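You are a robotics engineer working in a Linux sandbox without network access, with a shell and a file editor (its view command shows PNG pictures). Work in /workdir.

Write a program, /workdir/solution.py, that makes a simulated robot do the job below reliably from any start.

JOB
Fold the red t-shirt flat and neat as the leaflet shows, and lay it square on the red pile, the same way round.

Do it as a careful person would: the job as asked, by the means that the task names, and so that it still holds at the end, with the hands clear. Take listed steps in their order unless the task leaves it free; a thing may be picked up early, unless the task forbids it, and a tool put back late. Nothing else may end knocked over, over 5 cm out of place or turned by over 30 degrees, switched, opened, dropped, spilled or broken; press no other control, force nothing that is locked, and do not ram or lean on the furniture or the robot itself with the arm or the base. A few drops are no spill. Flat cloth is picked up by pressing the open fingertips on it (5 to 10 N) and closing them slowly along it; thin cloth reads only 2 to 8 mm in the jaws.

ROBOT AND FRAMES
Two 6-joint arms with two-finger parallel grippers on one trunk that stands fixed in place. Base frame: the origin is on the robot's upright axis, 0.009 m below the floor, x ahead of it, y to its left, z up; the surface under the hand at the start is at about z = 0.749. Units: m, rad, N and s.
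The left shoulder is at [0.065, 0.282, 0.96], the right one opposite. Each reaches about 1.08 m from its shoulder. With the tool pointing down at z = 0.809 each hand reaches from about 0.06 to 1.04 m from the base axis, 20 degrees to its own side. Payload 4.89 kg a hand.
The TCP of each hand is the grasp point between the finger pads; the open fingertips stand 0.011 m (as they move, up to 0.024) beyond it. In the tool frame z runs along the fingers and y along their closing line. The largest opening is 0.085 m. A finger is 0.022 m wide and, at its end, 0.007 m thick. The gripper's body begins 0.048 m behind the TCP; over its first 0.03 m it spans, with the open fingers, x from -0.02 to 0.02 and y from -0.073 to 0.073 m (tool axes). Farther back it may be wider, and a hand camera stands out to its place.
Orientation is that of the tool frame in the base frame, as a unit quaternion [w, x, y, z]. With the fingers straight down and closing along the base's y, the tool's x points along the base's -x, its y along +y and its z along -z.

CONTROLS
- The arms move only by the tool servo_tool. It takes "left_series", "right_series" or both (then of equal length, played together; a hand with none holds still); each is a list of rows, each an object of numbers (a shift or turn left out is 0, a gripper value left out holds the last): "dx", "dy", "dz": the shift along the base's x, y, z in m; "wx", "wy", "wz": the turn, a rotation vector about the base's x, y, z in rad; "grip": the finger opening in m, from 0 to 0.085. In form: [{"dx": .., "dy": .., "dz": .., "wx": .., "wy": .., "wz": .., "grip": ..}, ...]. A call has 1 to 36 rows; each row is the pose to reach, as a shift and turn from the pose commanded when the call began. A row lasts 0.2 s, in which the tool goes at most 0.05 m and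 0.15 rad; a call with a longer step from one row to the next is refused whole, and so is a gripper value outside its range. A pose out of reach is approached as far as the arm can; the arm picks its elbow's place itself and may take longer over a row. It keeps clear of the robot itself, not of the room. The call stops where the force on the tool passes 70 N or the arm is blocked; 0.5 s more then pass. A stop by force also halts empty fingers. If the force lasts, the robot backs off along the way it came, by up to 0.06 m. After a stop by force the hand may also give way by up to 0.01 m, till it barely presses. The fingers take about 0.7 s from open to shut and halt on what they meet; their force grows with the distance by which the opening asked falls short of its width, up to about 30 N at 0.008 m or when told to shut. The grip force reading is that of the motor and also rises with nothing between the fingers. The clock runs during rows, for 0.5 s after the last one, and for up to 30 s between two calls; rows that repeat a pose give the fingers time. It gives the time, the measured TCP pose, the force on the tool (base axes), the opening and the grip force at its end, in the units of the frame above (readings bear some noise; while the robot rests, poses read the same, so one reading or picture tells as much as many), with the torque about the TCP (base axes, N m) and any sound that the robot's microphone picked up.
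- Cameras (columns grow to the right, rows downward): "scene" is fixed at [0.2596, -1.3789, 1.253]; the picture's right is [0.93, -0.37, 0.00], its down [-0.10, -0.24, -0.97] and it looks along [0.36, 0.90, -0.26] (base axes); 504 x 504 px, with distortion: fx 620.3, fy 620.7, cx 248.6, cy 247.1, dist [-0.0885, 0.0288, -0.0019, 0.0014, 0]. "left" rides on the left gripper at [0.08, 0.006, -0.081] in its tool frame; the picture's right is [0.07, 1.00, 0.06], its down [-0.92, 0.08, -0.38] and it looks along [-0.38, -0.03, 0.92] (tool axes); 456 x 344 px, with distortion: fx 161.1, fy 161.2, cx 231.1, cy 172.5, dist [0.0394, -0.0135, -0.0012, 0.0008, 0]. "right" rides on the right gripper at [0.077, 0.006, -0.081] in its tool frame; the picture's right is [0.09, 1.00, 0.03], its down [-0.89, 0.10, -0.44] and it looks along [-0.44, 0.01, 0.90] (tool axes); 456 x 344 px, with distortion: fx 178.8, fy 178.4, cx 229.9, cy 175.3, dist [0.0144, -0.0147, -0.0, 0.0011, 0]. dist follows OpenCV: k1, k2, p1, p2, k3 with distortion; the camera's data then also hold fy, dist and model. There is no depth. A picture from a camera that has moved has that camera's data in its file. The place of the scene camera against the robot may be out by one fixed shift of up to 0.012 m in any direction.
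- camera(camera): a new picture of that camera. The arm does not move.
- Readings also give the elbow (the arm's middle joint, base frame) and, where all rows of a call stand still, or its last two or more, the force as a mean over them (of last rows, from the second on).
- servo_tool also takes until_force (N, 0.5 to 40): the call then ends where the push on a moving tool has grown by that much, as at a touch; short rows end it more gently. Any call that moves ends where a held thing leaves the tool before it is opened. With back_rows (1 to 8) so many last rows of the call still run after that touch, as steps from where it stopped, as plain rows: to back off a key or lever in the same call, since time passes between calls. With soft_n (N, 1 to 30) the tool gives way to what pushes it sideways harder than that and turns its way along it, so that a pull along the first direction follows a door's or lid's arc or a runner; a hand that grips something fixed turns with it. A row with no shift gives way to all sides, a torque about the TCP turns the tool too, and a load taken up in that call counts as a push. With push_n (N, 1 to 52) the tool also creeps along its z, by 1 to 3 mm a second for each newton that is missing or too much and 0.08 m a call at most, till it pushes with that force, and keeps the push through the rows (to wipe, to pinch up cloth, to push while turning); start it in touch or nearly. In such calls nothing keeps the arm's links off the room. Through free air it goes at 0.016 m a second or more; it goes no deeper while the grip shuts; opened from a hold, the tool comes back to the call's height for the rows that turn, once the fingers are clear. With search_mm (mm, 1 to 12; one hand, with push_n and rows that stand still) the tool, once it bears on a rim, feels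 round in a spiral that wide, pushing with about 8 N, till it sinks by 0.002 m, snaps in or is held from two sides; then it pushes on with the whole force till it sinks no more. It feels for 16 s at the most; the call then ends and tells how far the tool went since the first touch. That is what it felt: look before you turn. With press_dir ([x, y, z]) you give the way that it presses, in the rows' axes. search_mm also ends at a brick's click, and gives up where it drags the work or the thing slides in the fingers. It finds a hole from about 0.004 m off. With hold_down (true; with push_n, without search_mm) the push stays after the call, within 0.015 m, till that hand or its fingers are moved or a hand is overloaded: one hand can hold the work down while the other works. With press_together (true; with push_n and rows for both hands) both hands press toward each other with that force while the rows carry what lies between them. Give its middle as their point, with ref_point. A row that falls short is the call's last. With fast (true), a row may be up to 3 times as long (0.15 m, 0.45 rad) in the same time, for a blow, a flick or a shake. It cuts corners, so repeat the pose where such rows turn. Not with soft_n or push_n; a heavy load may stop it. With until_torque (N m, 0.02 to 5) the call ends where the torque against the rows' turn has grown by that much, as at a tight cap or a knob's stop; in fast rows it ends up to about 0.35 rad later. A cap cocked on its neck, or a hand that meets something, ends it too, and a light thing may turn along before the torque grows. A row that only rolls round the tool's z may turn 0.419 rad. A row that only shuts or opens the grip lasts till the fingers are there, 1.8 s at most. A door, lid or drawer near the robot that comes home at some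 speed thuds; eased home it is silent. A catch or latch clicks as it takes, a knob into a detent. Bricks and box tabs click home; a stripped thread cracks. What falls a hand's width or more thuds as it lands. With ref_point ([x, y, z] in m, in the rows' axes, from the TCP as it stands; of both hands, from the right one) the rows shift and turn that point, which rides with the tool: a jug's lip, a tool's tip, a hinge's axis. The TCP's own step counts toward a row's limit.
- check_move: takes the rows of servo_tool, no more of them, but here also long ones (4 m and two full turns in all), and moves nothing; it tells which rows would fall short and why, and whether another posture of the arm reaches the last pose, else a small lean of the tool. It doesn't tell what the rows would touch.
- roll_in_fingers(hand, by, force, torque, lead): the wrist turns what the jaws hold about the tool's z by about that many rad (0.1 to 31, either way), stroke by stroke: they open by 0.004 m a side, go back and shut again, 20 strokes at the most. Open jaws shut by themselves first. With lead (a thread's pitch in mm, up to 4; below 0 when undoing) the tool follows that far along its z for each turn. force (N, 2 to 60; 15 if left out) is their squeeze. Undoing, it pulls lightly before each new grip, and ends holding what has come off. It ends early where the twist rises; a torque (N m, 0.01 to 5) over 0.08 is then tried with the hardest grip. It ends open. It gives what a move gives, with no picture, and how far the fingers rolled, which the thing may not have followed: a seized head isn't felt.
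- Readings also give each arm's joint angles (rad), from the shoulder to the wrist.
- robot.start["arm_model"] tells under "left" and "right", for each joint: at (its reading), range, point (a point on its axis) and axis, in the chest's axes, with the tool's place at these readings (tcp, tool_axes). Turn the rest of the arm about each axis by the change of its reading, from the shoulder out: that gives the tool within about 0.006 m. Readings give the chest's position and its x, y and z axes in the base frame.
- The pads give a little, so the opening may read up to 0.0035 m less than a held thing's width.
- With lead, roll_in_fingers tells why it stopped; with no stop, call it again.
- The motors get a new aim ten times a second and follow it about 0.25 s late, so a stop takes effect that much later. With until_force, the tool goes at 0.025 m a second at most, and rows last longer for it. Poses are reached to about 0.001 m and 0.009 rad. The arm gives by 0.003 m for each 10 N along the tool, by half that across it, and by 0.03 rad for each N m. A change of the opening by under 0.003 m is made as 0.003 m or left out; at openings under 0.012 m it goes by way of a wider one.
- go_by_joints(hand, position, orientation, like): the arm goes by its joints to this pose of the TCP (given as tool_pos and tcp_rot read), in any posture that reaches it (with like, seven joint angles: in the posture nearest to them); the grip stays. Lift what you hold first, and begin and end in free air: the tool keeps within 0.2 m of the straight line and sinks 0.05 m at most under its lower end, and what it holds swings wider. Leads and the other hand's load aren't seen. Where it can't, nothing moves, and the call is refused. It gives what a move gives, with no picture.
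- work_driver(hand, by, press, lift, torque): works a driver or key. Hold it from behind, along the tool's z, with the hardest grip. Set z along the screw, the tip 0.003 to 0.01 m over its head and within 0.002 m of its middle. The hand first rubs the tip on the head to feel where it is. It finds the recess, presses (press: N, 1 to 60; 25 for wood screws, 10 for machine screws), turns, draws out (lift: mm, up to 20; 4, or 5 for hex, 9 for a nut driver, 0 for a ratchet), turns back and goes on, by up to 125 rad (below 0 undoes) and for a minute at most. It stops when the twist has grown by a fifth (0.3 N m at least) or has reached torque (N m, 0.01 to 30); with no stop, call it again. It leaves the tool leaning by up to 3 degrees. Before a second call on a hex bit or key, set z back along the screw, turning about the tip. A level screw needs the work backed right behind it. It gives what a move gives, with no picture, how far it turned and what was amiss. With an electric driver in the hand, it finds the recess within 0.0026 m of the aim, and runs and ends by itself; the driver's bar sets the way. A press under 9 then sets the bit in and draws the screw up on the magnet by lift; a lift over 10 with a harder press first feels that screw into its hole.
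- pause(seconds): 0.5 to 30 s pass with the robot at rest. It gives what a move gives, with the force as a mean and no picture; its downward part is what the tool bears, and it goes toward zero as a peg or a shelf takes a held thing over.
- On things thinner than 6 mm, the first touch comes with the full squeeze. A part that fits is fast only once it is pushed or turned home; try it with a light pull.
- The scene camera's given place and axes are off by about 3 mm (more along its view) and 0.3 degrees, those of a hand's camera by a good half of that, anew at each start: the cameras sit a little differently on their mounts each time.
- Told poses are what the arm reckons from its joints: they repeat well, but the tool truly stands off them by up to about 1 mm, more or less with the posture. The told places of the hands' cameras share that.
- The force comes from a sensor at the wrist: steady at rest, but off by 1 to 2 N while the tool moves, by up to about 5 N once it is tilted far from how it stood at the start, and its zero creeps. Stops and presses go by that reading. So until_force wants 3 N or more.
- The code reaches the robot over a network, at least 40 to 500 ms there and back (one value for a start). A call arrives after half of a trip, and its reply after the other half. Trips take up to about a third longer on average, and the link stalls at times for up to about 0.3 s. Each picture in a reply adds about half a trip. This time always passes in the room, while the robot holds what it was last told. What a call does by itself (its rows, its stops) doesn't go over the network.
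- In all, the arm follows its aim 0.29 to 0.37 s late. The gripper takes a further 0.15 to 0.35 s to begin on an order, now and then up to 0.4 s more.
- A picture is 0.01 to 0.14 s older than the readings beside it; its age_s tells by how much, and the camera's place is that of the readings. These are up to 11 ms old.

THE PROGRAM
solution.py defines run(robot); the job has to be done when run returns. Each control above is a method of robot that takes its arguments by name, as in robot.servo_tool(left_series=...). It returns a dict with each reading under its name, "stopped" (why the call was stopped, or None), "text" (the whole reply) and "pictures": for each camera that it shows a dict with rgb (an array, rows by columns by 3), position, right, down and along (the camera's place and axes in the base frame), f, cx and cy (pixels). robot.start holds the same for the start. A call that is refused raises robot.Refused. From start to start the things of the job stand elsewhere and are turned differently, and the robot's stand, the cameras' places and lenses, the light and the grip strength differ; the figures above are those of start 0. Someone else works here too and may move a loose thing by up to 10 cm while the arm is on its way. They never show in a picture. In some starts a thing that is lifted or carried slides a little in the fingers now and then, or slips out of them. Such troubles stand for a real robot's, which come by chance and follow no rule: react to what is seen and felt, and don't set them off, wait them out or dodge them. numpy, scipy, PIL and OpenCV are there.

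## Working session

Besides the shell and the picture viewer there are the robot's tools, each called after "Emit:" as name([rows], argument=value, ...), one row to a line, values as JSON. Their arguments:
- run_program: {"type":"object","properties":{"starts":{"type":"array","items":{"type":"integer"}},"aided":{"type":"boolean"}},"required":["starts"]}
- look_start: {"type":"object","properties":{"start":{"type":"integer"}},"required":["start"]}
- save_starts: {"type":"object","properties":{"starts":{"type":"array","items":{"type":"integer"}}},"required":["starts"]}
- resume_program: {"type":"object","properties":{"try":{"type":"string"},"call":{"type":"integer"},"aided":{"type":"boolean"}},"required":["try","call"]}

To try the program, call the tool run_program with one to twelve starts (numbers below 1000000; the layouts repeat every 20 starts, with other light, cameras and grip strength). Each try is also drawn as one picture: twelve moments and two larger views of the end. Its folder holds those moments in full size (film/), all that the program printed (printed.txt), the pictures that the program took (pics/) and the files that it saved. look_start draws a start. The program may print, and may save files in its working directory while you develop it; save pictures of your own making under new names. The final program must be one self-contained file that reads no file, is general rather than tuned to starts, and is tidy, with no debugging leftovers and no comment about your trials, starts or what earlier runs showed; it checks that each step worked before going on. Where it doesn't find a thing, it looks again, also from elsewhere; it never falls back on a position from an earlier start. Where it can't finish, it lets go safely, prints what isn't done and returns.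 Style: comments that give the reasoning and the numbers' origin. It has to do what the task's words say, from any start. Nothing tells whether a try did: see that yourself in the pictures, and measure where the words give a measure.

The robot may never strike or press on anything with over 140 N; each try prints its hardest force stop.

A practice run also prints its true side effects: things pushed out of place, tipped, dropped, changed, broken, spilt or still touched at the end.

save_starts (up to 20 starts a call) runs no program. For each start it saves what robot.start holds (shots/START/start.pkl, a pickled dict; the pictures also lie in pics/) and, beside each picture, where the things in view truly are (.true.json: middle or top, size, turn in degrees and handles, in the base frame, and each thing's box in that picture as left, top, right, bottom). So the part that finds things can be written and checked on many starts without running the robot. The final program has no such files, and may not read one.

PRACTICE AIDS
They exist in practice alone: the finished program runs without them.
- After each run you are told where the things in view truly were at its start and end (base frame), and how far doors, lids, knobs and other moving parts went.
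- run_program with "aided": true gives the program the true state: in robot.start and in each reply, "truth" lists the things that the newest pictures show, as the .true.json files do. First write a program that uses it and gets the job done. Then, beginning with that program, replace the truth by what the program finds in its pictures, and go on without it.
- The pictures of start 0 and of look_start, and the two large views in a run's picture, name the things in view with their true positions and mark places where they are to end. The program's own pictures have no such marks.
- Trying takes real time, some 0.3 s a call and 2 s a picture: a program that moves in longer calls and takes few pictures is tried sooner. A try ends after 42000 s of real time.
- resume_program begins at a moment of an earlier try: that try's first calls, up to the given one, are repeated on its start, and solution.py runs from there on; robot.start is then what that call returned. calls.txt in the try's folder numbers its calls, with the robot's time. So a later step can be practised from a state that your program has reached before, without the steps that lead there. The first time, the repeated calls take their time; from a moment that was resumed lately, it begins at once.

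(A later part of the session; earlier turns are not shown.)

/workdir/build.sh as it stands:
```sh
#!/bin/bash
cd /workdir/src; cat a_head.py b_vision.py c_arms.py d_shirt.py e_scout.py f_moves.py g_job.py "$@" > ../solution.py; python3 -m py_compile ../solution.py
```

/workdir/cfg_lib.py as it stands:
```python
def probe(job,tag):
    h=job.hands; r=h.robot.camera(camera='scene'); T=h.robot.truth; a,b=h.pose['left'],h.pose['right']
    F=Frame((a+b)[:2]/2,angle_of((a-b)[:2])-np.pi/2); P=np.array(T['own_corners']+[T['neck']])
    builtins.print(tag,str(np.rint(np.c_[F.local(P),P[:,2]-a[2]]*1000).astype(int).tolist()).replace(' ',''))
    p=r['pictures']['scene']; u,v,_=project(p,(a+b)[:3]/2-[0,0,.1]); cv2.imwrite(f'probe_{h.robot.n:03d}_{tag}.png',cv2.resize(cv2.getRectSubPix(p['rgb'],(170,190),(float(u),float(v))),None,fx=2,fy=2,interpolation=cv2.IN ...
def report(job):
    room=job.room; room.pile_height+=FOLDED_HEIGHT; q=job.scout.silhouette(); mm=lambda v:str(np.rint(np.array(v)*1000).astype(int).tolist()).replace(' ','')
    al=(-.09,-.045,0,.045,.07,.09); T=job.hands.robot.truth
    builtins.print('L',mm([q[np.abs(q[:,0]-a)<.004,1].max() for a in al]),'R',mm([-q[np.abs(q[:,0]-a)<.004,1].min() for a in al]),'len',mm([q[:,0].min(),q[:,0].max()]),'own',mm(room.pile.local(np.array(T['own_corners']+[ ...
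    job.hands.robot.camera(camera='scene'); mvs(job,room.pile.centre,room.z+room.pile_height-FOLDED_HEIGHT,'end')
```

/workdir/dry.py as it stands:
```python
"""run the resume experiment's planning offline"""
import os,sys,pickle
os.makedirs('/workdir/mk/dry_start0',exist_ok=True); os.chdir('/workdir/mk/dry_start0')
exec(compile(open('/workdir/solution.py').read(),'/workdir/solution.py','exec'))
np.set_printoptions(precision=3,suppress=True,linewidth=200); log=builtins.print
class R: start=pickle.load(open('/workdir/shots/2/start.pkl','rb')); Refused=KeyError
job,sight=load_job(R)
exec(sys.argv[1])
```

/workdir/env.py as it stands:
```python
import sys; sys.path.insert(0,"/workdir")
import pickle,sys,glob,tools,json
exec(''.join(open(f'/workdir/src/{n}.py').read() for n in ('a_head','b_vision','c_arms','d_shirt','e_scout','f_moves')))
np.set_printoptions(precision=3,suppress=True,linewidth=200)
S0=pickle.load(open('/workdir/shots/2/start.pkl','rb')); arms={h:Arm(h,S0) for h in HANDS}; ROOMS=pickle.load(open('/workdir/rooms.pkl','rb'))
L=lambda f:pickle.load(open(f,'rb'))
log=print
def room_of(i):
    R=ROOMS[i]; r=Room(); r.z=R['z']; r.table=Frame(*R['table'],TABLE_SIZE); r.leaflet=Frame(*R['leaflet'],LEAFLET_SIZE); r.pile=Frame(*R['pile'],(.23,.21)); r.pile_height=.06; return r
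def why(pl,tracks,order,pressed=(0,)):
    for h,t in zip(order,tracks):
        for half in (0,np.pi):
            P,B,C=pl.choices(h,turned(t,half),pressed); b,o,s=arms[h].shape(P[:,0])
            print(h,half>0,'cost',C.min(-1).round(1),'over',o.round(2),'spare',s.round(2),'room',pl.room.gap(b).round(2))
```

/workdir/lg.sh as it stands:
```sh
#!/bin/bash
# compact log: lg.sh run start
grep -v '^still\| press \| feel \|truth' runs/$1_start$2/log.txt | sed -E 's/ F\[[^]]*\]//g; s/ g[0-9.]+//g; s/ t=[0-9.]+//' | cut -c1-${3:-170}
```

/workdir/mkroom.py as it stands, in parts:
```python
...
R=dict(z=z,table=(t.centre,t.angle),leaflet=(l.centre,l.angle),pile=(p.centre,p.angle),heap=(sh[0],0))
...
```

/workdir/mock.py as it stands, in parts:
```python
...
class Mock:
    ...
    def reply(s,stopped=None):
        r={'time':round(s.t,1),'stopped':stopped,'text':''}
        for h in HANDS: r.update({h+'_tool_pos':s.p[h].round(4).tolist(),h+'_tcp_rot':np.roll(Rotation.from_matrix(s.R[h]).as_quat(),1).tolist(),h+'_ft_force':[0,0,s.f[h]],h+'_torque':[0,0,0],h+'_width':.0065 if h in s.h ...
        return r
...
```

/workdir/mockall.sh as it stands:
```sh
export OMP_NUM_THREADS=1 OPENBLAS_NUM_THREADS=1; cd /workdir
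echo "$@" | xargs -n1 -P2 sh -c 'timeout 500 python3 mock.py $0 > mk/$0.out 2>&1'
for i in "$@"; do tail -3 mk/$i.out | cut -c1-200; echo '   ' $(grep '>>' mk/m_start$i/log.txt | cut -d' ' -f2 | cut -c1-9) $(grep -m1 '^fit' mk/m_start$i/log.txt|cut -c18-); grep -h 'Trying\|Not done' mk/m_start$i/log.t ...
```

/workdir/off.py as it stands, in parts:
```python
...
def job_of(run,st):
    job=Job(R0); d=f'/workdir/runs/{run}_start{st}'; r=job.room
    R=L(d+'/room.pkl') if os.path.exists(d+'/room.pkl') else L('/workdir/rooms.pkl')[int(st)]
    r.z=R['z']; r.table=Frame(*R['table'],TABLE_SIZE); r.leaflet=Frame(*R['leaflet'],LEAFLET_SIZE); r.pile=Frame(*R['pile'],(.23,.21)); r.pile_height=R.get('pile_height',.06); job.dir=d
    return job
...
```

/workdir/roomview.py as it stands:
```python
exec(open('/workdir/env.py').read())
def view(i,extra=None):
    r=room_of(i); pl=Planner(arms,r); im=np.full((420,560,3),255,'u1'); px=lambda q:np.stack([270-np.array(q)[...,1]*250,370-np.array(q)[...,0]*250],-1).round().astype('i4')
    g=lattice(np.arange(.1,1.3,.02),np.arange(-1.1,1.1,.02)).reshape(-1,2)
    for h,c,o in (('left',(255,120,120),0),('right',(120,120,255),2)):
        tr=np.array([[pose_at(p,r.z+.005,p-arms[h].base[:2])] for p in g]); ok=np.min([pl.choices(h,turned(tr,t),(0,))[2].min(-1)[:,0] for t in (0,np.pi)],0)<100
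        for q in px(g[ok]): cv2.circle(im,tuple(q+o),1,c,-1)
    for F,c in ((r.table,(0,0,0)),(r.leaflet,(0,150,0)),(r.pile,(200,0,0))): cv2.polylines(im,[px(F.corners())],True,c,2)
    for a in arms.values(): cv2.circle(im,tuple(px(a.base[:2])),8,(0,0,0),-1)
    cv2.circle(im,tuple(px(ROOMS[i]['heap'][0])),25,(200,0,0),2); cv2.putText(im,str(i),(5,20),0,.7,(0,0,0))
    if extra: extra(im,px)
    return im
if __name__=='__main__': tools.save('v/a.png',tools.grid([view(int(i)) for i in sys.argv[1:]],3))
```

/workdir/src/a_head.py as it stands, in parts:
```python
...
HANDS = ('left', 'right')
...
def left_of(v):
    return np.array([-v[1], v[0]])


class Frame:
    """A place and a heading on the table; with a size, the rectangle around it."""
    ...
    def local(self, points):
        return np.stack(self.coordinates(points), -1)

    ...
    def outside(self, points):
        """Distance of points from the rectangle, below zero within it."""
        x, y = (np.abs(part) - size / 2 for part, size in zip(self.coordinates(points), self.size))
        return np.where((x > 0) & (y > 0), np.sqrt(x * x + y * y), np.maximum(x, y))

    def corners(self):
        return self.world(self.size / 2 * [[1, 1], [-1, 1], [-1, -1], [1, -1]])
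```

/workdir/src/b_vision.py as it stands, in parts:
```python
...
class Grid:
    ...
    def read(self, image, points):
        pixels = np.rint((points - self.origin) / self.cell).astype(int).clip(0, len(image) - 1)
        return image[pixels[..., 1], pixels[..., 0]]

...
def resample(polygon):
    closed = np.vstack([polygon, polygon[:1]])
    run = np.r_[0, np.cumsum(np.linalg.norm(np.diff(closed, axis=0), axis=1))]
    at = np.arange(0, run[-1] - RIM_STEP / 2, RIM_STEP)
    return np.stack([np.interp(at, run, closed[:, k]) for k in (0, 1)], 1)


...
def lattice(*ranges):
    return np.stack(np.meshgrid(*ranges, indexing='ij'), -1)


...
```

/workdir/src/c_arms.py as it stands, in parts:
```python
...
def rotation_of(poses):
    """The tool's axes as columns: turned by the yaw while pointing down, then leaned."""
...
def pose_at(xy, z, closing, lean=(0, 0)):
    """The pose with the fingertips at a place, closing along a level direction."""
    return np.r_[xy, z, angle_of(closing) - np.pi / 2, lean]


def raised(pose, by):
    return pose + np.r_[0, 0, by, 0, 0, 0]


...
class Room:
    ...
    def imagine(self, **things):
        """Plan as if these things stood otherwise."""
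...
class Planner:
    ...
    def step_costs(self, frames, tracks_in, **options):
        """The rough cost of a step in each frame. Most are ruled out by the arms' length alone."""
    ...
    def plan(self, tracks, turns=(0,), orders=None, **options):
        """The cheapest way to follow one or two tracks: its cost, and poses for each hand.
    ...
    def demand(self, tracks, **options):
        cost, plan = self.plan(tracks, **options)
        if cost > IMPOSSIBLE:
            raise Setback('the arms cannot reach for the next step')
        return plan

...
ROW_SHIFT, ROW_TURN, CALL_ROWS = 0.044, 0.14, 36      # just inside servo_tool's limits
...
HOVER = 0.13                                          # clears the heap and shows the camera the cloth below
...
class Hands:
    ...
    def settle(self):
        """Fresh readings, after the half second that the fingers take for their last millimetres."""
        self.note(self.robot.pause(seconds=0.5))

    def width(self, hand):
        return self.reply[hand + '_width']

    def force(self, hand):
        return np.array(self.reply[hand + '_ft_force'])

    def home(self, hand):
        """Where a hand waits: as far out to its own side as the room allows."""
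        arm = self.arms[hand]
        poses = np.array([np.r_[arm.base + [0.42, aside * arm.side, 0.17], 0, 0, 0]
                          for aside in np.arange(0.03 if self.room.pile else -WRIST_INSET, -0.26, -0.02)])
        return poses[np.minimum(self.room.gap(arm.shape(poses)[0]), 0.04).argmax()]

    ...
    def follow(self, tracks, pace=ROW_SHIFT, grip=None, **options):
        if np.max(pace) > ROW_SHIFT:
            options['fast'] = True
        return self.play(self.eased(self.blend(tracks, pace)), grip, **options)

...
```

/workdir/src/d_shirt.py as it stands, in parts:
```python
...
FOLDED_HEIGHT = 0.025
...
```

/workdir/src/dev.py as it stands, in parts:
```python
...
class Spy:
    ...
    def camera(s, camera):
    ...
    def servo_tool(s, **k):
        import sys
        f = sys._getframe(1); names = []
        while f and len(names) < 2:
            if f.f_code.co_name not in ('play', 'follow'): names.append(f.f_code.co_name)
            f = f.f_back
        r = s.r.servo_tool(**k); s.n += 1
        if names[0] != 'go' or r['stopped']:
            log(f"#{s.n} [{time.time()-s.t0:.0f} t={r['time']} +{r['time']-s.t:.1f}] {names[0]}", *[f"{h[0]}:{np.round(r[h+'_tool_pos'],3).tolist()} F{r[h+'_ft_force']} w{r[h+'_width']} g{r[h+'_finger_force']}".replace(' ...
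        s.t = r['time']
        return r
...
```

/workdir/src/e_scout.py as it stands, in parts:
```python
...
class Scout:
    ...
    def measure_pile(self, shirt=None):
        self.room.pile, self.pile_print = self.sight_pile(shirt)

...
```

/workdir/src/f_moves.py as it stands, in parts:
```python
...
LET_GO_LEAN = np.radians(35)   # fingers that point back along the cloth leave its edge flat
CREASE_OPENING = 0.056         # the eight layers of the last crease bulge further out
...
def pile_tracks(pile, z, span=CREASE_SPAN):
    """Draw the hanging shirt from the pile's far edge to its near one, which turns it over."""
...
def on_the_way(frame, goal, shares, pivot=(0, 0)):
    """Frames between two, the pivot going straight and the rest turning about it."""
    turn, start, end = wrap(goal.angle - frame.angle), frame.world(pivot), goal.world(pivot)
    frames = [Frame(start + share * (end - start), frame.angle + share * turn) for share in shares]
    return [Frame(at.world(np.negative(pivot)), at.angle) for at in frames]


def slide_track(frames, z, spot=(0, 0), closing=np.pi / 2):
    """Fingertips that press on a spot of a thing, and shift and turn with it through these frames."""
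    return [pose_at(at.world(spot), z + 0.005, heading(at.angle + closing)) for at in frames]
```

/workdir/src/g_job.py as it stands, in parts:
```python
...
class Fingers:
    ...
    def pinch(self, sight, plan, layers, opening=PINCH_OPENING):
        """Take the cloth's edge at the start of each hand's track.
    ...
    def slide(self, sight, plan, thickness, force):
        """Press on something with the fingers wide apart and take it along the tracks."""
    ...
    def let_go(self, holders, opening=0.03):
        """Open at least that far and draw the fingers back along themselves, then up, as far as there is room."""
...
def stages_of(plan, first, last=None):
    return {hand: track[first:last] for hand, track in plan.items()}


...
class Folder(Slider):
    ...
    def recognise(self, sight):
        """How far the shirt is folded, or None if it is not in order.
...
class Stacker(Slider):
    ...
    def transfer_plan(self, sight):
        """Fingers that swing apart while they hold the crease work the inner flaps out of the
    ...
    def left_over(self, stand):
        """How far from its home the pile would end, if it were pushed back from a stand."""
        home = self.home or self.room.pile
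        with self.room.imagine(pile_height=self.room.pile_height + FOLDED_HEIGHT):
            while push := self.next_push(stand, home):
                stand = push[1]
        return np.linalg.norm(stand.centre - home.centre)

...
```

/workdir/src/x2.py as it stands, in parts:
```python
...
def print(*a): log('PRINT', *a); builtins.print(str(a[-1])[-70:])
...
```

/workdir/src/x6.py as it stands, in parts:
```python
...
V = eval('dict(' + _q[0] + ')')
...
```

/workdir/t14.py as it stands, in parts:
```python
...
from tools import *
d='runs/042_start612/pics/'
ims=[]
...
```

```bash
cd /workdir && cat mkroom.py | cut -c1-200; python3 -c "
import pickle; R=pickle.load(open('rooms.pkl','rb')); print(sorted(R)); print(R[201])"; python3 roomview.py 201 247 18 415
```

```text
"""mkroom.py run start z pile_call shirtx shirty calls..."""
exec(open('/workdir/env.py').read())
run,st,z,pc=sys.argv[1:5]; z=float(z); d=f'runs/{run}_start{st}'
P=lambda n:L(glob.glob(f'{d}/pk/{int(n):03d}_*.pkl')[0])
pics=[P(n) for n in (2,3,5,6)]
sc=[f for f in sorted(glob.glob(d+'/pics/*scene.png'))][1]
sh=find_shirts(pics,z); allp=pics+[tools.loadpic(sc)]
t=find_table(allp,z,sh[0]); l=find_leaflet(allp,z,t); sh=find_shirts(pics,z,t); p,pr=find_pile(P(pc),z+.055,sh[1])
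R=dict(z=z,table=(t.centre,t.angle),leaflet=(l.centre,l.angle),pile=(p.centre,p.angle),heap=(sh[0],0))
print(R,p.size); ROOMS[int(st)]=R; pickle.dump(ROOMS,open('rooms.pkl','wb'))
[0, 1, 2, 3, 4, 5, 6, 7, 8, 9, 10, 11, 12, 13, 14, 15, 16, 17, 18, 19, 22, 24, 27, 28, 32, 36, 38, 39, 42, 62, 82, 102, 122, 200, 201, 202, 203, 204, 205, 206, 207, 208, 209, 210, 211, 212, 213, 214, 215, 216, 217, 218, 219, 220, 221, 222, 223, 224, 225, 226, 227, 228, 229, 230, 231, 232, 233, 234, 235, 236, 237, 238, 239, 240, 241, 242, 243, 244, 245, 246, 247, 248, 249, 250, 251, 252, 253, 254, 255, 256, 257, 258, 259, 300, 301, 302, 303, 304, 305, 306, 307, 308, 309, 310, 311, 312, 313, 314, 315, 316, 317, 318, 319, 400, 401, 402, 406, 410, 411, 412, 413, 415, 416, 417, 419, 500, 501, 502, 503, 504, 505, 506, 507, 508, 509, 510, 511, 512, 513, 514, 515, 516, 517, 518, 519, 520, 521, 522, 523, 524, 525, 526, 527, 528, 529, 530, 531, 532, 533, 534, 535, 536, 537, 538, 539, 540, 541, 542, 543, 544, 545, 546, 547, 548, 549, 550, 551, 552, 553, 554, 555, 556, 557, 558, 559, 1019, 500003]
{'z': np.float64(0.7447049319795178), 'table': (array([0.86250701, 0.08293231]), np.float64(-3.1675927301910436)), 'leaflet': (array([0.68245485, 0.37289993]), np.float64(-2.9668798662116957)), 'pile': (array([1.04283705, 0.39023918]), np.float64(-2.9858176546575192)), 'heap': (array([0.97049078, 0.01012042]), np.float64(-3.1414127914111285))}
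```

View /workdir/v/a.png

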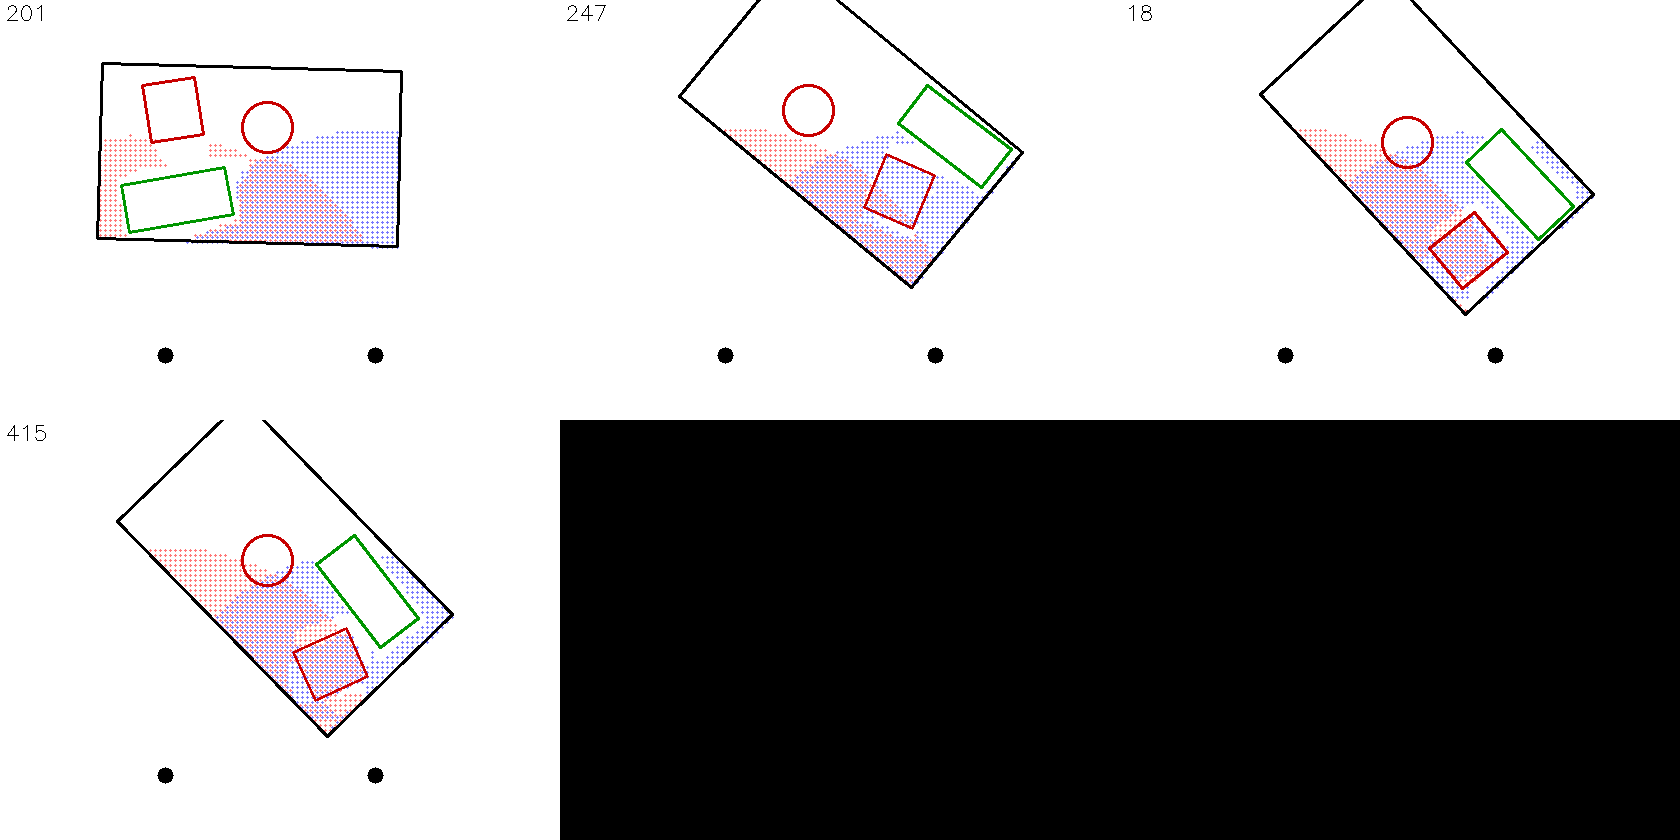

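```bash
cd /workdir && ./build.sh dev.py x2.py && time ./mockall.sh 201 18; ls -d runs/*start201 runs/*start18 runs/*start247; ./lg.sh 040 201 150 | head -40; ./lg.sh 040 18 150 | grep -v 'let_go\| lift ' | head -50
```

```text
room 201 sim 284 awake 121 cpu 43 on pile [0.375 0.521] [0.617 0.801]
    shake_out fetch bring_wit shake_out lay_by_he fold_side fold_side fold_hem bring_wit fold_hem put_on_pi put_down 0.006 [ 0.693 -0.123] -166.6
      1 Not done: folding the shirt and laying it on the pile (the pile is out of reach for two hands).
room 18 sim 261 awake 105 cpu 20 on pile [-0.119 -0.102] [0.126 0.102]
    shake_out lay_by_he fold_side fold_side fold_hem bring_wit fold_hem put_on_pi 0.006 [ 0.719 -0.038] 133.1
runs/003_start18
runs/040_start18
runs/040_start201
runs/040_start247
pile 18 [1.028 0.39 ] -174.5 [0.237 0.213] 0.06 [([1.036, 0.388, 0.796], 189.0), ([1.029, 0.389, 0.775], 190.0), ([1.025, 0.382, 0.755], 187.0)]
sight 24 [0.97  0.006] 0.0296
>> shake_out cpu=9
>> fetch cpu=9
>> bring_within_reach cpu=9
#28 [295 +4.6] slide r:[0.736 -0.273 0.773] w0.0858 
#29 [321 +1.0] slide r:[0.736 -0.273 0.851] w0.0851 
slide [0. 0.] 0.0 [-0.233 -0.279] 0.0
sight 35 [ 0.751 -0.254] 0.0305
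>> shake_out cpu=18
>> fetch cpu=18
>> bring_within_reach cpu=18
#40 [482 +2.2] slide r:[0.675 -0.3 0.774] w0.0858 
#41 [501 +1.1] slide r:[0.674 -0.301 0.852] w0.0851 
slide [0. 0.] 0.0 [-0.075 -0.048] 0.0
sight 47 [ 0.678 -0.299] 0.0317
>> shake_out cpu=20
#53 [650 +2.6] pinch l:[0.679 -0.212 0.772] w0.0035 r:[0.736 -0.384 0.773] w0.0038 
#54 [794 +4.2] lift l:[0.457 0.096 1.284] w0.0035 r:[0.771 0.164 1.28] w0.0038 
#55 [938 +4.3] shake_out l:[0.386 0.078 1.289] w0.0038 r:[0.843 0.18 1.276] w0.0038 row 19 (left hand): the force on the tool changed by as much as 
#56 [1135 +4.8] shake_out l:[0.528 -0.413 0.779] w0.0035 r:[0.965 -0.326 0.783] w0.0038 
#57 [1207 +2.3] let_go l:[0.546 -0.39 0.894] w0.0297 r:[0.955 -0.341 0.904] w0.0301 
sight 63 [ 0.736 -0.247] 0.117
>> lay_by_hem cpu=31
#69 [1391 +2.8] pinch l:[0.573 -0.137 0.771] w0.0028 r:[0.859 -0.078 0.77] w0.0028 
#70 [1511 +3.6] lift l:[0.981 0.043 1.274] w0.0028 r:[1.048 -0.26 1.27] w0.0028 
#71 [1636 +4.3] lay_by_hem l:[0.483 -0.091 0.783] w0.0028 r:[0.555 -0.374 0.783] w0.0028 
#72 [1685 +2.0] let_go l:[0.466 -0.095 0.903] w0.0301 r:[0.539 -0.369 0.905] w0.0297 
sight 78 [ 0.734 -0.175] 0.1672
fit [0.486 0.527] 0.01 [ 0.732 -0.173] 15.1
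fit [0.486 0.367] 0.079 [ 0.712 -0.103] 14.3
fit [0.486 0.367] 0.077 [ 0.751 -0.25 ] 13.7
>> fold_side cpu=44
#84 [1874 +3.2] pinch l:[0.552 -0.368 0.772] w0.0035 r:[0.872 -0.347 0.772] w0.0032 
#85 [1970 +3.4] fold l:[0.532 -0.255 0.779] w0.0032 r:[0.818 -0.132 0.78] w0.0032 
#86 [2018 +2.3] let_go l:[0.527 -0.231 0.896] w0.0304 r:[0.812 -0.108 0.896] w0.0304 
sight 92 [ 0.723 -0.137] 0.1299
fit [0.486 0.367] 0.05 [ 0.711 -0.108] 14.6
fit [0.486 0.367] 0.016 [ 0.731 -0.178] 15.7
>> fold_side cpu=46
pile 18 [ 0.48  -0.311] -53.1 [0.224 0.208] 0.0606 [([0.48, -0.313, 0.8], -51.0), ([0.475, -0.32, 0.779], -50.0), ([0.482, -0.322, 0.759], -53.0)]
sight 24 [ 0.913 -0.063] 0.0284
>> shake_out cpu=10
#30 [301 +3.3] pinch l:[0.934 0.033 0.777] w0.0034 r:[0.858 -0.122 0.78] w0.0068 
#32 [498 +3.5] shake_out l:[0.354 -0.003 1.292] w0.0042 r:[0.557 -0.393 1.292] w0.0042 row 14 (right hand): the force on the tool changed by as much a
#33 [604 +5.1] shake_out l:[0.831 0.23 0.786] w0.0034 r:[1.0 -0.138 0.784] w0.0042 
sight 40 [0.881 0.009] 0.0675
>> lay_by_hem cpu=13
#46 [836 +3.6] pinch l:[0.778 -0.057 0.776] w0.0034 r:[1.014 -0.154 0.776] w0.0042 
#48 [1177 +5.9] lay_by_hem l:[0.73 -0.285 0.786] w0.0034 r:[0.995 -0.155 0.788] w0.0034 
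sight 55 [ 0.765 -0.082] 0.0693
>> shake_out cpu=18
>> fetch cpu=18
>> bring_within_reach cpu=18
#61 [1452 +3.8] pinch l:[0.62 0.041 0.774] w0.0023 r:[0.736 -0.284 0.775] w0.003 
#63 [1628 +2.9] shake_out l:[0.362 -0.016 1.292] w0.0023 r:[0.55 -0.38 1.291] w0.003 row 11 (right hand): the force on the tool changed by as much as
#64 [1768 +4.9] shake_out l:[0.837 0.217 0.787] w0.0023 r:[0.993 -0.125 0.784] w0.0027 
sight 71 [ 0.768 -0.049] 0.1484
>> lay_by_hem cpu=26
>> fetch cpu=32
>> bring_within_reach cpu=32
#78 [2002 +1.7] slide l:[0.793 0.148 0.762] w0.0851 r:[0.593 0.028 0.761] w0.0851 
#79 [2027 +1.3] slide l:[0.792 0.148 0.84] w0.0851 r:[0.592 0.028 0.84] w0.0847 
slide [0. 0.] 0.0 [-0.014  0.04 ] 0.0
sight 85 [ 0.773 -0.028] 0.146
>> shake_out cpu=36
>> fetch cpu=36
>> bring_within_reach cpu=36
#92 [2198 +2.5] slide l:[0.785 0.014 0.762] w0.0851 r:[0.823 -0.182 0.761] w0.0855 
#93 [2229 +1.4] slide l:[0.784 0.014 0.84] w0.0851 r:[0.823 -0.182 0.839] w0.0847 
slide [0. 0.] 0.0 [ 0.257 -0.652] 48.0
sight 99 [ 0.778 -0.089] 0.1555
>> shake_out cpu=40
>> fetch cpu=40
>> bring_within_reach cpu=40
#106 [2392 +1.7] slide l:[0.753 0.059 0.762] w0.0851 r:[0.912 -0.18 0.762] w0.0851 
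#107 [2417 +1.3] slide l:[0.753 0.059 0.84] w0.0851 r:[0.912 -0.181 0.839] w0.0847 
slide [0. 0.] 0.0 [ 0.055 -0.011] 0.0
sight 113 [ 0.827 -0.096] 0.1561
>> shake_out cpu=42
#120 [2594 +2.9] pinch l:[0.738 0.135 0.774] w0.0034 r:[0.713 -0.326 0.774] w0.0034 
#122 [2787 +3.3] shake_out l:[0.333 0.039 1.294] w0.0034 r:[0.58 -0.437 1.293] w0.0042 row 13 (right hand): the force on the tool changed by as much a
#123 [2933 +5.0] shake_out l:[0.808 0.274 0.786] w0.0034 r:[1.022 -0.181 0.784] w0.0034 
sight 130 [ 0.797 -0.027] 0.1229
>> lay_by_hem cpu=48
#136 [3132 +2.9] pinch l:[0.599 0.034 0.775] w0.003 r:[0.723 -0.22 0.774] w0.0042 
#138 [3329 +5.0] lay_by_hem l:[0.73 -0.286 0.786] w0.0027 r:[0.996 -0.156 0.787] w0.0034 
sight 145 [ 0.784 -0.042] 0.1483
fit [0.486 0.527] 0.011 [ 0.769 -0.017] 115.9
fit [0.486 0.367] 0.079 [ 0.702 -0.05 ] 115.9
real	0m43.822s
user	1m3.114s
sys	0m0.903s
```

```bash
cd /workdir && cat > t16.py <<'EOF'
exec(open('off.py').read())
job=job_of('040',201); room=job.room; planner=job.scout.planner; st=job.stacker; pile=room.pile; top=room.z+room.pile_height
print(pile.centre,np.degrees(pile.angle),room.leaflet.centre,np.degrees(room.leaflet.angle),room.table.centre)
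print('slide start', [round(planner.plan([slide_track([pile],top,spot)],pressed=(0,),turns=(0,.7,-.7))[0],1) for spot in ((0,0),(.04,0),(.07,0),(.05,.05),(0,.06))])
print('slide start, any closing', [round(planner.plan([slide_track([pile],top,(0,0),c)],pressed=(0,))[0],1) for c in np.radians(np.arange(0,180,15))])
goals = [Frame(pile.centre + shift, pile.angle, pile.size) for shift in lattice(*[np.arange(-0.64, 0.65, 0.02)] * 2).reshape(-1, 2)]
goals = [goal for goal in goals if room.table.outside(goal.corners()).max() < -0.02 and room.leaflet.outside(resample(goal.corners())[::10]).min() > 0.03]
costs = planner.step_costs(goals, lambda goal, z: pile_tracks(goal, top), pressed=())
effort = np.array([2 + 20 * np.linalg.norm(goal.centre - pile.centre) for goal in goals])
for k in np.argsort(costs+effort)[:40:3]:
    g=goals[k]
    way=on_the_way(pile,g,np.linspace(0,1,9))
    print(g.centre,round(costs[k],1),round(planner.plan(pile_tracks(g,top),pressed=())[0],1),'slide',round(planner.plan([slide_track(way[::4],top)],pressed=range(3),turns=(0,.7,-.7))[0],1),'left',round(st.left_over(g),3),'leaflet',min(room.leaflet.outside(resample(Frame(w.centre,w.angle,pile.size).corners())).min() for w in way).round(3))
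EOF
python3 t16.py
```

```text
[1.028 0.39 ] -174.4724221229553 [0.68  0.375] 190.0 [0.855 0.085]
slide start [np.float64(202.0), np.float64(1.0), np.float64(0.2), np.float64(1.0), np.float64(203.2)]
slide start, any closing [np.float64(239.7), np.float64(212.3), np.float64(203.3), np.float64(203.3), np.float64(202.3), np.float64(3.4), np.float64(202.0), np.float64(202.8), np.float64(204.1), np.float64(205.0), np.float64(216.0), np.float64(238.2)]
[0.828 0.03 ] 0.8 1.2 slide 202.0 left 0.301 leaflet -0.038
[0.848 0.03 ] 1.2 1.6 slide 202.0 left 0.287 leaflet -0.035
[0.808 0.01 ] 0.6 1.0 slide 202.0 left 0.329 leaflet -0.037
[0.828 0.01 ] 1.0 1.3 slide 202.0 left 0.315 leaflet -0.025
[ 0.808 -0.01 ] 0.6 1.0 slide 202.0 left 0.343 leaflet -0.038
[0.888 0.05 ] 2.4 3.2 slide 202.0 left 0.245 leaflet -0.008
[0.868 0.03 ] 2.0 2.8 slide 202.0 left 0.274 leaflet -0.023
[ 0.768 -0.03 ] 0.2 0.7 slide 202.0 left 0.385 leaflet -0.047
[0.888 0.03 ] 2.4 3.2 slide 202.0 left 0.261 leaflet -0.01
[ 0.748 -0.03 ] 0.2 0.6 slide 202.0 left 0.4 leaflet -0.049
[ 0.848 -0.01 ] 1.5 2.4 slide 202.0 left 0.317 leaflet -0.015
[ 0.768 -0.05 ] 0.2 0.7 slide 202.0 left 0.322 leaflet -0.035
[ 0.708 -0.03 ] 0.0 0.7 slide 202.0 left 0.43 leaflet -0.055
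[ 0.788 -0.05 ] 0.6 1.2 slide 202.0 left 0.304 leaflet -0.033
```

```bash
cd /workdir && grep -n -i 'def .*pile\|def .*home\|def .*back' src_bak[1-5]/g_job.py | cut -c1-140; grep -l -i 'shift_pile\|move_pile\|drag\|slide_pile' runs/*/log.txt | tr '\n' ' '; cat src/e3.py | grep -n -i 'pile' | cut -c1-160 | head; cat src/e4.py | cut -c1-200
```

```text
src_bak1/g_job.py:296:    def put_on_pile(self, sight):
src_bak1/g_job.py:310:    def pile_plan(self, sight):
src_bak2/g_job.py:314:    def put_on_pile(self, sight):
src_bak2/g_job.py:332:    def draw_pile(self, sight):
src_bak2/g_job.py:355:    def push_pile_back(self):
src_bak3/g_job.py:416:    def put_on_pile(self, sight):
src_bak3/g_job.py:441:    def pile_stand(self):
src_bak3/g_job.py:462:    def push_pile_back(self):
src_bak3/g_job.py:506:    def take_off_pile(self):
src_bak4/g_job.py:417:    def put_on_pile(self, sight):
src_bak4/g_job.py:442:    def pile_stand(self):
src_bak4/g_job.py:464:    def next_push(self, pile, home):
src_bak4/g_job.py:491:    def push_pile_back(self):
src_bak4/g_job.py:519:    def take_off_pile(self):
src_bak5/g_job.py:457:    def put_on_pile(self, sight):
src_bak5/g_job.py:485:    def pile_stand(self):
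src_bak5/g_job.py:507:    def next_push(self, pile, home):
src_bak5/g_job.py:535:    def push_home(self):
src_bak5/g_job.py:563:    def take_off_pile(self):
src_bak5/g_job.py:614:    def accept_or_take_back(self):
runs/008_start102/log.txt runs/008_start62/log.txt runs/008_start82/log.txt runs/039_start416/log.txt def run(robot):
    import os
    builtins.print('WALL', time.time(), os.getcwd(), list(robot.start.keys())[-4:], list(robot.start['pictures']))
    A=Arms(robot)
    A.move('a',left=([0.62,0.05,1.0],pose_R(0,15,180)),right=([0.55,-0.55,1.02],pose_R(0,15,180))); A.look('left','right')
    A.move('a',left=([0.62,0.05,0.87],pose_R(0,10,180))); A.look('left')
    A.move('a',left=([0.57,-0.05,0.86],pose_R(0,0,180))); A.look('left')
    builtins.print('WALL', time.time())
```

```bash
cd /workdir && grep -i -B1 -A3 'drag' runs/008_start62/log.txt | cut -c1-230 | head -30; sed -n 332,380p src_bak2/g_job.py; for d in runs/0{09,1,2}*; do echo -n "${d#runs/} "; done
```

```text
    time: 17.1 | left_tool_pos: [0.5035, 0.1162, 0.7688] | left_tcp_rot: [0.004, 0.419, 0.908, 0.0] | left_ft_force: [0.9, 0.3, 7.1] | left_mean force: [0.77, 0.65, 7.56] | left_torque: [-0.04, -0.07, 0.02] | left_width: 0.0048 | 
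[ 529.6 t=20.4] drag l:[0.5206, 0.4198, 0.8547] F[0.4, -0.1, -0.7] w0.0044 g7.2 r:[0.5008, -0.1005, 0.9363] F[-0.1, -0.1, -0.2] w0.0852 g0.1 None
   truth right [[0.454, 0.389, 0.738], [0.508, 0.325, 0.741], [0.514, 0.256, 0.738], [0.476, 0.465, 0.772]] [0.63, 0.304, 0.745] 0.856 0.17
   truth scene [[0.454, 0.389, 0.738], [0.508, 0.325, 0.741], [0.514, 0.256, 0.738], [0.476, 0.464, 0.772]] [0.63, 0.304, 0.745] 0.856 0.17
[ 668.3 t=23.2] above l:[0.5204, 0.4196, 0.8546] F[0.2, 0.0, -0.3] w0.0044 g7.3 r:[0.518, 0.2697, 0.7629] F[-0.8, -0.3, 3.5] w0.04 g0.3 None
    def draw_pile(self, sight):
        """Slide a pile that only one hand can reach toward the other, no further than is needed."""
        room, pile = self.room, self.room.pile
        top = room.z + room.pile_height
        goals = []
        for shift in lattice(*[np.arange(-0.26, 0.27, 0.02)] * 2).reshape(-1, 2):
            goal = Frame(pile.centre + shift, pile.angle, pile.size + 0.05)
            rim = resample(goal.corners())[::10]
            if min(-room.table.outside(rim).max(), room.leaflet.outside(rim).min(), goal.outside(sight.rim).min() - 0.05) > 0:
                goals.append(goal)
        costs = self.rough_costs(goals, lambda goal, z: pile_tracks(goal, top), pressed=())
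        effort = np.array([20 * np.linalg.norm(goal.centre - pile.centre) for goal in goals])
        candidates = [(0, self.planner.plan(pile_tracks(goals[k], top), pressed=())[0] + effort[k], goals[k])
                      for k in np.argsort(costs + effort)[:40]]
        plan, goal = self.best_plan(candidates, lambda goal: slide_tracks(pile, goal, top, [(0, 0)]),
                                    pressed=range(5), turns=(0, 0.7, -0.7))
        if not plan:
            raise GiveUp('the pile is out of reach for two hands')
        self.pile_home = self.pile_home or pile
        self.fingers.slide(None, plan, room.pile_height, 10)
        room.pile = goal
        self.scout.measure_pile()

    def push_pile_back(self):
        """Push the pile home by its lowest shirt, square to one side at a time."""
        hands, room = self.hands, self.room
        for _ in range(5):
            pile = room.pile
            missing = pile.local(self.pile_home.centre)
            axis = np.abs(missing).argmax()
            if abs(missing[axis]) < 0.015:
                return
            way = np.sign(missing[axis]) * pile.axes[axis]
            # The slanting fingers keep the gripper off the shirt on top; their tips end 1 cm short.
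            side = pile.centre - (pile.size[axis] / 2 + 0.015) * way
            track = [pose_at(side + along * way, room.z + height, left_of(way), LET_GO_LEAN * way)
                     for along, height in ((-0.03, HOVER), (-0.03, 0.003), (abs(missing[axis]), 0.003))]
            room.pile = goal = Frame(pile.centre + abs(missing[axis]) * way, pile.angle, pile.size)
            cost, plan = self.planner.plan([track], pressed=(1, 2))
            room.pile = pile
            if cost > IMPOSSIBLE:
                break
            hands.go({hand: track[0] for hand, track in plan.items()}, WIDE_OPEN, plan)
            hands.follow({hand: track[1:] for hand, track in plan.items()}, [0.03, 0.01])
            hands.follow({hand: hands.arms[hand].drawn_in(withdrawn(hands.pose[hand])) for hand in plan})
            room.pile = goal
            self.scout.measure_pile()
        raise GiveUp('the pile could not be pushed back to its place')

009_start62 010_start82 011_start1 011_start10 011_start19 011_start2 011_start4 011_start7 012_start1 012_start2 012_start8 013_start122 013_start22 013_start24 013_start28 013_start32 013_start36 014_start1 014_start2 015_start1 015_start13 015_start19 015_start4 015_start6 015_start8 016_start122 017_start122 018_start122 019_start122 020_start122 021_start122 022_start122 023_start122 024_start122 025_start200 025_start203 025_start205 025_start208 025_start210 025_start212 027_start300 027_start304 027_start305 027_start306 027_start309 027_start314 028_start19 028_start207 028_start223 028_start28 028_start38 028_start7 029_start28 
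```

```bash
cd /workdir && cat > cfg.py <<'EOF'
SRC='runs/042_start612'; PICS=(101,103,105); FRAME=(0.576,-0.003,191)
exec(open('/workdir/cfg_lib.py').read())
def state(job):
    h=job.hands; h.robot.camera(camera='scene'); S=sorted([t for t in h.robot.all if t['name'].startswith('folded')],key=lambda t:-t['centre'][2]); T=h.robot.truth
    F=Frame(S[0]['centre'][:2],np.radians(S[0]['yaw']+90))
    builtins.print([(t['centre'][:2],t['yaw']) for t in S],np.rint(F.local(np.array([T['centre']]+T['own_corners'][:2]+[T['neck']]))*1000).astype(int).tolist(),T['top_z'])
def experiment(job, sight):
    hands=job.hands; room=job.room; job.folder.recognise(sight); plan=job.stacker.transfer_plan(sight); builtins.print(V)
    pile=room.pile; goal=Frame(pile.centre+[0.04,0.25],pile.angle,pile.size); H=room.pile_height+FOLDED_HEIGHT
    tr=np.array(slide_track(on_the_way(pile,goal,(0,.5,1)),room.z+H,V['spot'])); tr[:,4:]=np.radians(V['lean'])*pile.axes[0]
    drag=job.scout.planner.demand([tr],pressed=range(3)); builtins.print({h:t[0].round(2) for h,t in drag.items()})
    if 'DRY' in os.environ: return
    job.scout.still_there=lambda *a:True
    job.fingers.pinch(sight, plan, 4, CREASE_OPENING); hands.settle(); builtins.print([(hands.width(h),hands.reply[h+'_finger_force']) for h in HANDS])
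    hands.follow(stages_of(plan,1,3))
    hands.follow(stages_of(plan, 3), [ROW_SHIFT] * 4 + [0.035] * 3 + [0.02])
    job.fingers.let_go(plan); state(job)
    with room.imagine(pile_height=H):
        job.fingers.slide(None,drag,H-.008,V['force']); builtins.print(hands.force(*drag)); hands.follow({h:[raised(hands.pose[h],.1)] for h in drag}); state(job)
    room.pile=goal; job.scout.measure_pile(); report(job)
EOF
printf 'spot=(0.05,0),lean=-30,force=8\n\n' > queue.txt; ./build.sh dev.py x2.py x6.py && DRY=1 python3 dry.py 'experiment(job,sight)'
```

```text
fit [0.236 0.207] 0.022 [ 0.576 -0.003] 191.5
toe 4.0 [[0, 15, 15, 15, 15, 15, 15, 15, 15, 26, 11], [31, 46, 57, 57, 46, 46, 46, 58, 49, 46, 48]]
{'spot': (0.05, 0), 'lean': -30, 'force': 8}
{'right': array([ 0.51, -0.56,  0.82, -0.17, -0.52,  0.09])}
```

Emit:
resume_program(try="042_start612", call=107, aided=true)

```text
start 612: the program ran to its end; ended at 362 s after 27 calls; force stops 0; side effects: none; picture: runs/047_start612/film.png
truly, at the start (base frame, m): red t-shirt middle [0.638, -0.065, 0.761], its own corners (two of the hem, then the upper outer ends) [[0.559, -0.046, 0.732], [0.627, -0.093, 0.735], [0.627, -0.15, 0.732], [0.58, 0.023, 0.732]], the middle of its top edge [0.737, -0.087, 0.74], 18% lying open; folded red t-shirt middle [0.46, -0.551, 0.783], turned -99.0 degrees; folded red t-shirt middle [0.461, -0.559, 0.762], turned -98.0 degrees; shirt leaflet middle [0.797, -0.592, 0.863], turned -89.0 degrees; folded red t-shirt middle [0.467, -0.556, 0.741], turned -100.0 degrees
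truly, at the end (base frame, m): red t-shirt middle [0.483, -0.465, 0.792], its own corners (two of the hem, then the upper outer ends) [[0.579, -0.378, 0.732], [0.611, -0.5, 0.792], [0.49, -0.47, 0.809], [0.505, -0.448, 0.8]], the middle of its top edge [0.564, -0.381, 0.741], 24% lying open
{'spot': (0.05, 0), 'lean': -30, 'force': 8}
{'right': array([ 0.51, -0.56,  0.82, -0.17, -0.52,  0.09])}
[(0.0081, 19.7), (0.0084, 16.1)]
[([0.46, -0.551], -99.0), ([0.461, -0.559], -98.0), ([0.467, -0.556], -100.0)] [[-6, -2], [130, 34], [102, -62], [111, 15]] 0.83
[ 0.4  1.4 -0.2]
[([0.471, -0.539], -94.0), ([0.477, -0.544], -93.0), ([0.479, -0.541], -96.0)] [[7, 75], [97, 168], [137, 49], [82, 164]] 0.852
the pile was not recognised
```

```bash
cd /workdir && cat > t16.py <<'EOF'
exec(open('off.py').read())
job=job_of('040',201); room=job.room; planner=job.scout.planner; st=job.stacker; home=room.pile; top=room.z+room.pile_height
room.pile_height+=FOLDED_HEIGHT
way=-home.axes[1]
for dx in (0,0.03,0.06):
  for d in (0.36,0.3,0.24,0.18,0.12,0.06,0.03,0):
    c=home.centre-d*way+dx*home.axes[0]; goal=Frame(c,home.angle,home.size); side=c-(home.size[1]/2-0.01)*way
    track=[pose_at(side+along*way,room.z+h,left_of(way),LET_GO_LEAN*way) for along,h in ((-.12,HOVER),(-.12,.016),(0,.016))]
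    with room.imagine(pile=goal,berth=0):
        a=planner.plan([track],pressed=(1,2))[0]; b,plan=planner.plan([track],pressed=(),turns=(0,.8,-.8,1.57))
    print(c,round(a,1),round(b,1),{h:(np.degrees(t[-1,3:]).round(),rotation_of(t[-1])[:,1].round(2)) for h,t in plan.items()})
room.pile_height-=FOLDED_HEIGHT
for x in (0.88,0.92,0.96):
  print([round(planner.plan(pile_tracks(Frame((x,y),home.angle),top),pressed=())[0],1) for y in (-.1,-.05,0,.05,.1,.15)])
EOF
python3 t16.py | sed 's/np.float64//g; s/array//g'
```

```text
[1.063 0.031] 274.8 274.8 {'left': (([ 96.,  60., -35.]), ([-0.54, -0.36, -0.76]))}
[1.057 0.091] 248.0 248.0 {'left': (([ 96.,  53., -25.]), ([-0.62, -0.27, -0.74]))}
[1.051 0.151] 224.4 224.4 {'left': (([ 96.,  55., -22.]), ([-0.6 , -0.26, -0.76]))}
[1.045 0.21 ] 219.7 219.7 {'left': (([ 96.,  47., -11.]), ([-0.69, -0.17, -0.71]))}
[1.039 0.27 ] 212.6 212.6 {'left': (([96., 48., -9.]), ([-0.67, -0.16, -0.72]))}
[1.034 0.33 ] 206.2 206.2 {'left': (([96., 38.,  2.]), ([-0.78, -0.09, -0.62]))}
[1.031 0.36 ] 204.0 204.0 {'left': (([96., 39.,  3.]), ([-0.77, -0.08, -0.63]))}
[1.028 0.39 ] 202.4 202.4 {'left': (([96., 39.,  4.]), ([-0.77, -0.07, -0.63]))}
[1.033 0.028] 255.4 255.4 {'left': (([ 96.,  59., -36.]), ([-0.55, -0.37, -0.75]))}
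[1.027 0.088] 227.9 227.9 {'left': (([ 96.,  53., -25.]), ([-0.62, -0.27, -0.73]))}
[1.021 0.148] 222.4 222.4 {'left': (([ 96.,  46., -14.]), ([-0.7 , -0.19, -0.68]))}
[1.015 0.208] 212.7 212.7 {'left': (([ 96.,  47., -12.]), ([-0.69, -0.18, -0.7 ]))}
[1.01  0.267] 205.6 205.6 {'left': (([96., 38., -1.]), ([-0.79, -0.1 , -0.61]))}
[1.004 0.327] 254.3 217.3 {'left': (([ 96.,  15., -20.]), ([-0.97, -0.13, -0.21]))}
[1.001 0.357] 247.6 216.7 {'left': (([ 96.,  15., -20.]), ([-0.97, -0.13, -0.21]))}
[0.998 0.387] 240.6 211.7 {'left': (([ 96.,  15., -20.]), ([-0.97, -0.13, -0.21]))}
[1.003 0.025] 237.1 1.7 {'right': (([-84.,  17.,  50.]), ([ 0.94, -0.06,  0.33]))}
[0.997 0.085] 220.1 2.2 {'right': (([-84.,  29.,  58.]), ([ 0.86, -0.18,  0.48]))}
[0.991 0.145] 213.6 4.5 {'right': (([141.,  26.,  33.]), ([-0.46, -0.58, -0.67]))}
[0.985 0.205] 206.1 206.1 {'left': (([96., 37., -3.]), ([-0.8 , -0.11, -0.59]))}
[0.98  0.264] 203.1 203.1 {'left': (([96., 37., -1.]), ([-0.79, -0.1 , -0.6 ]))}
[0.974 0.324] 229.3 212.0 {'left': (([ 96.,  15., -20.]), ([-0.97, -0.13, -0.21]))}
[0.971 0.354] 228.1 211.4 {'left': (([ 96.,  15., -20.]), ([-0.97, -0.13, -0.21]))}
[0.968 0.384] 223.9 209.9 {'left': (([ 96.,  15., -20.]), ([-0.97, -0.13, -0.21]))}
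[(208.1), (204.0), (3.3), (3.2), (3.0), (2.9)]
[(205.5), (211.8), (207.8), (204.6), (5.6), (5.6)]
[(213.5), (209.0), (206.0), (203.8), (313.0), (329.0)]
```

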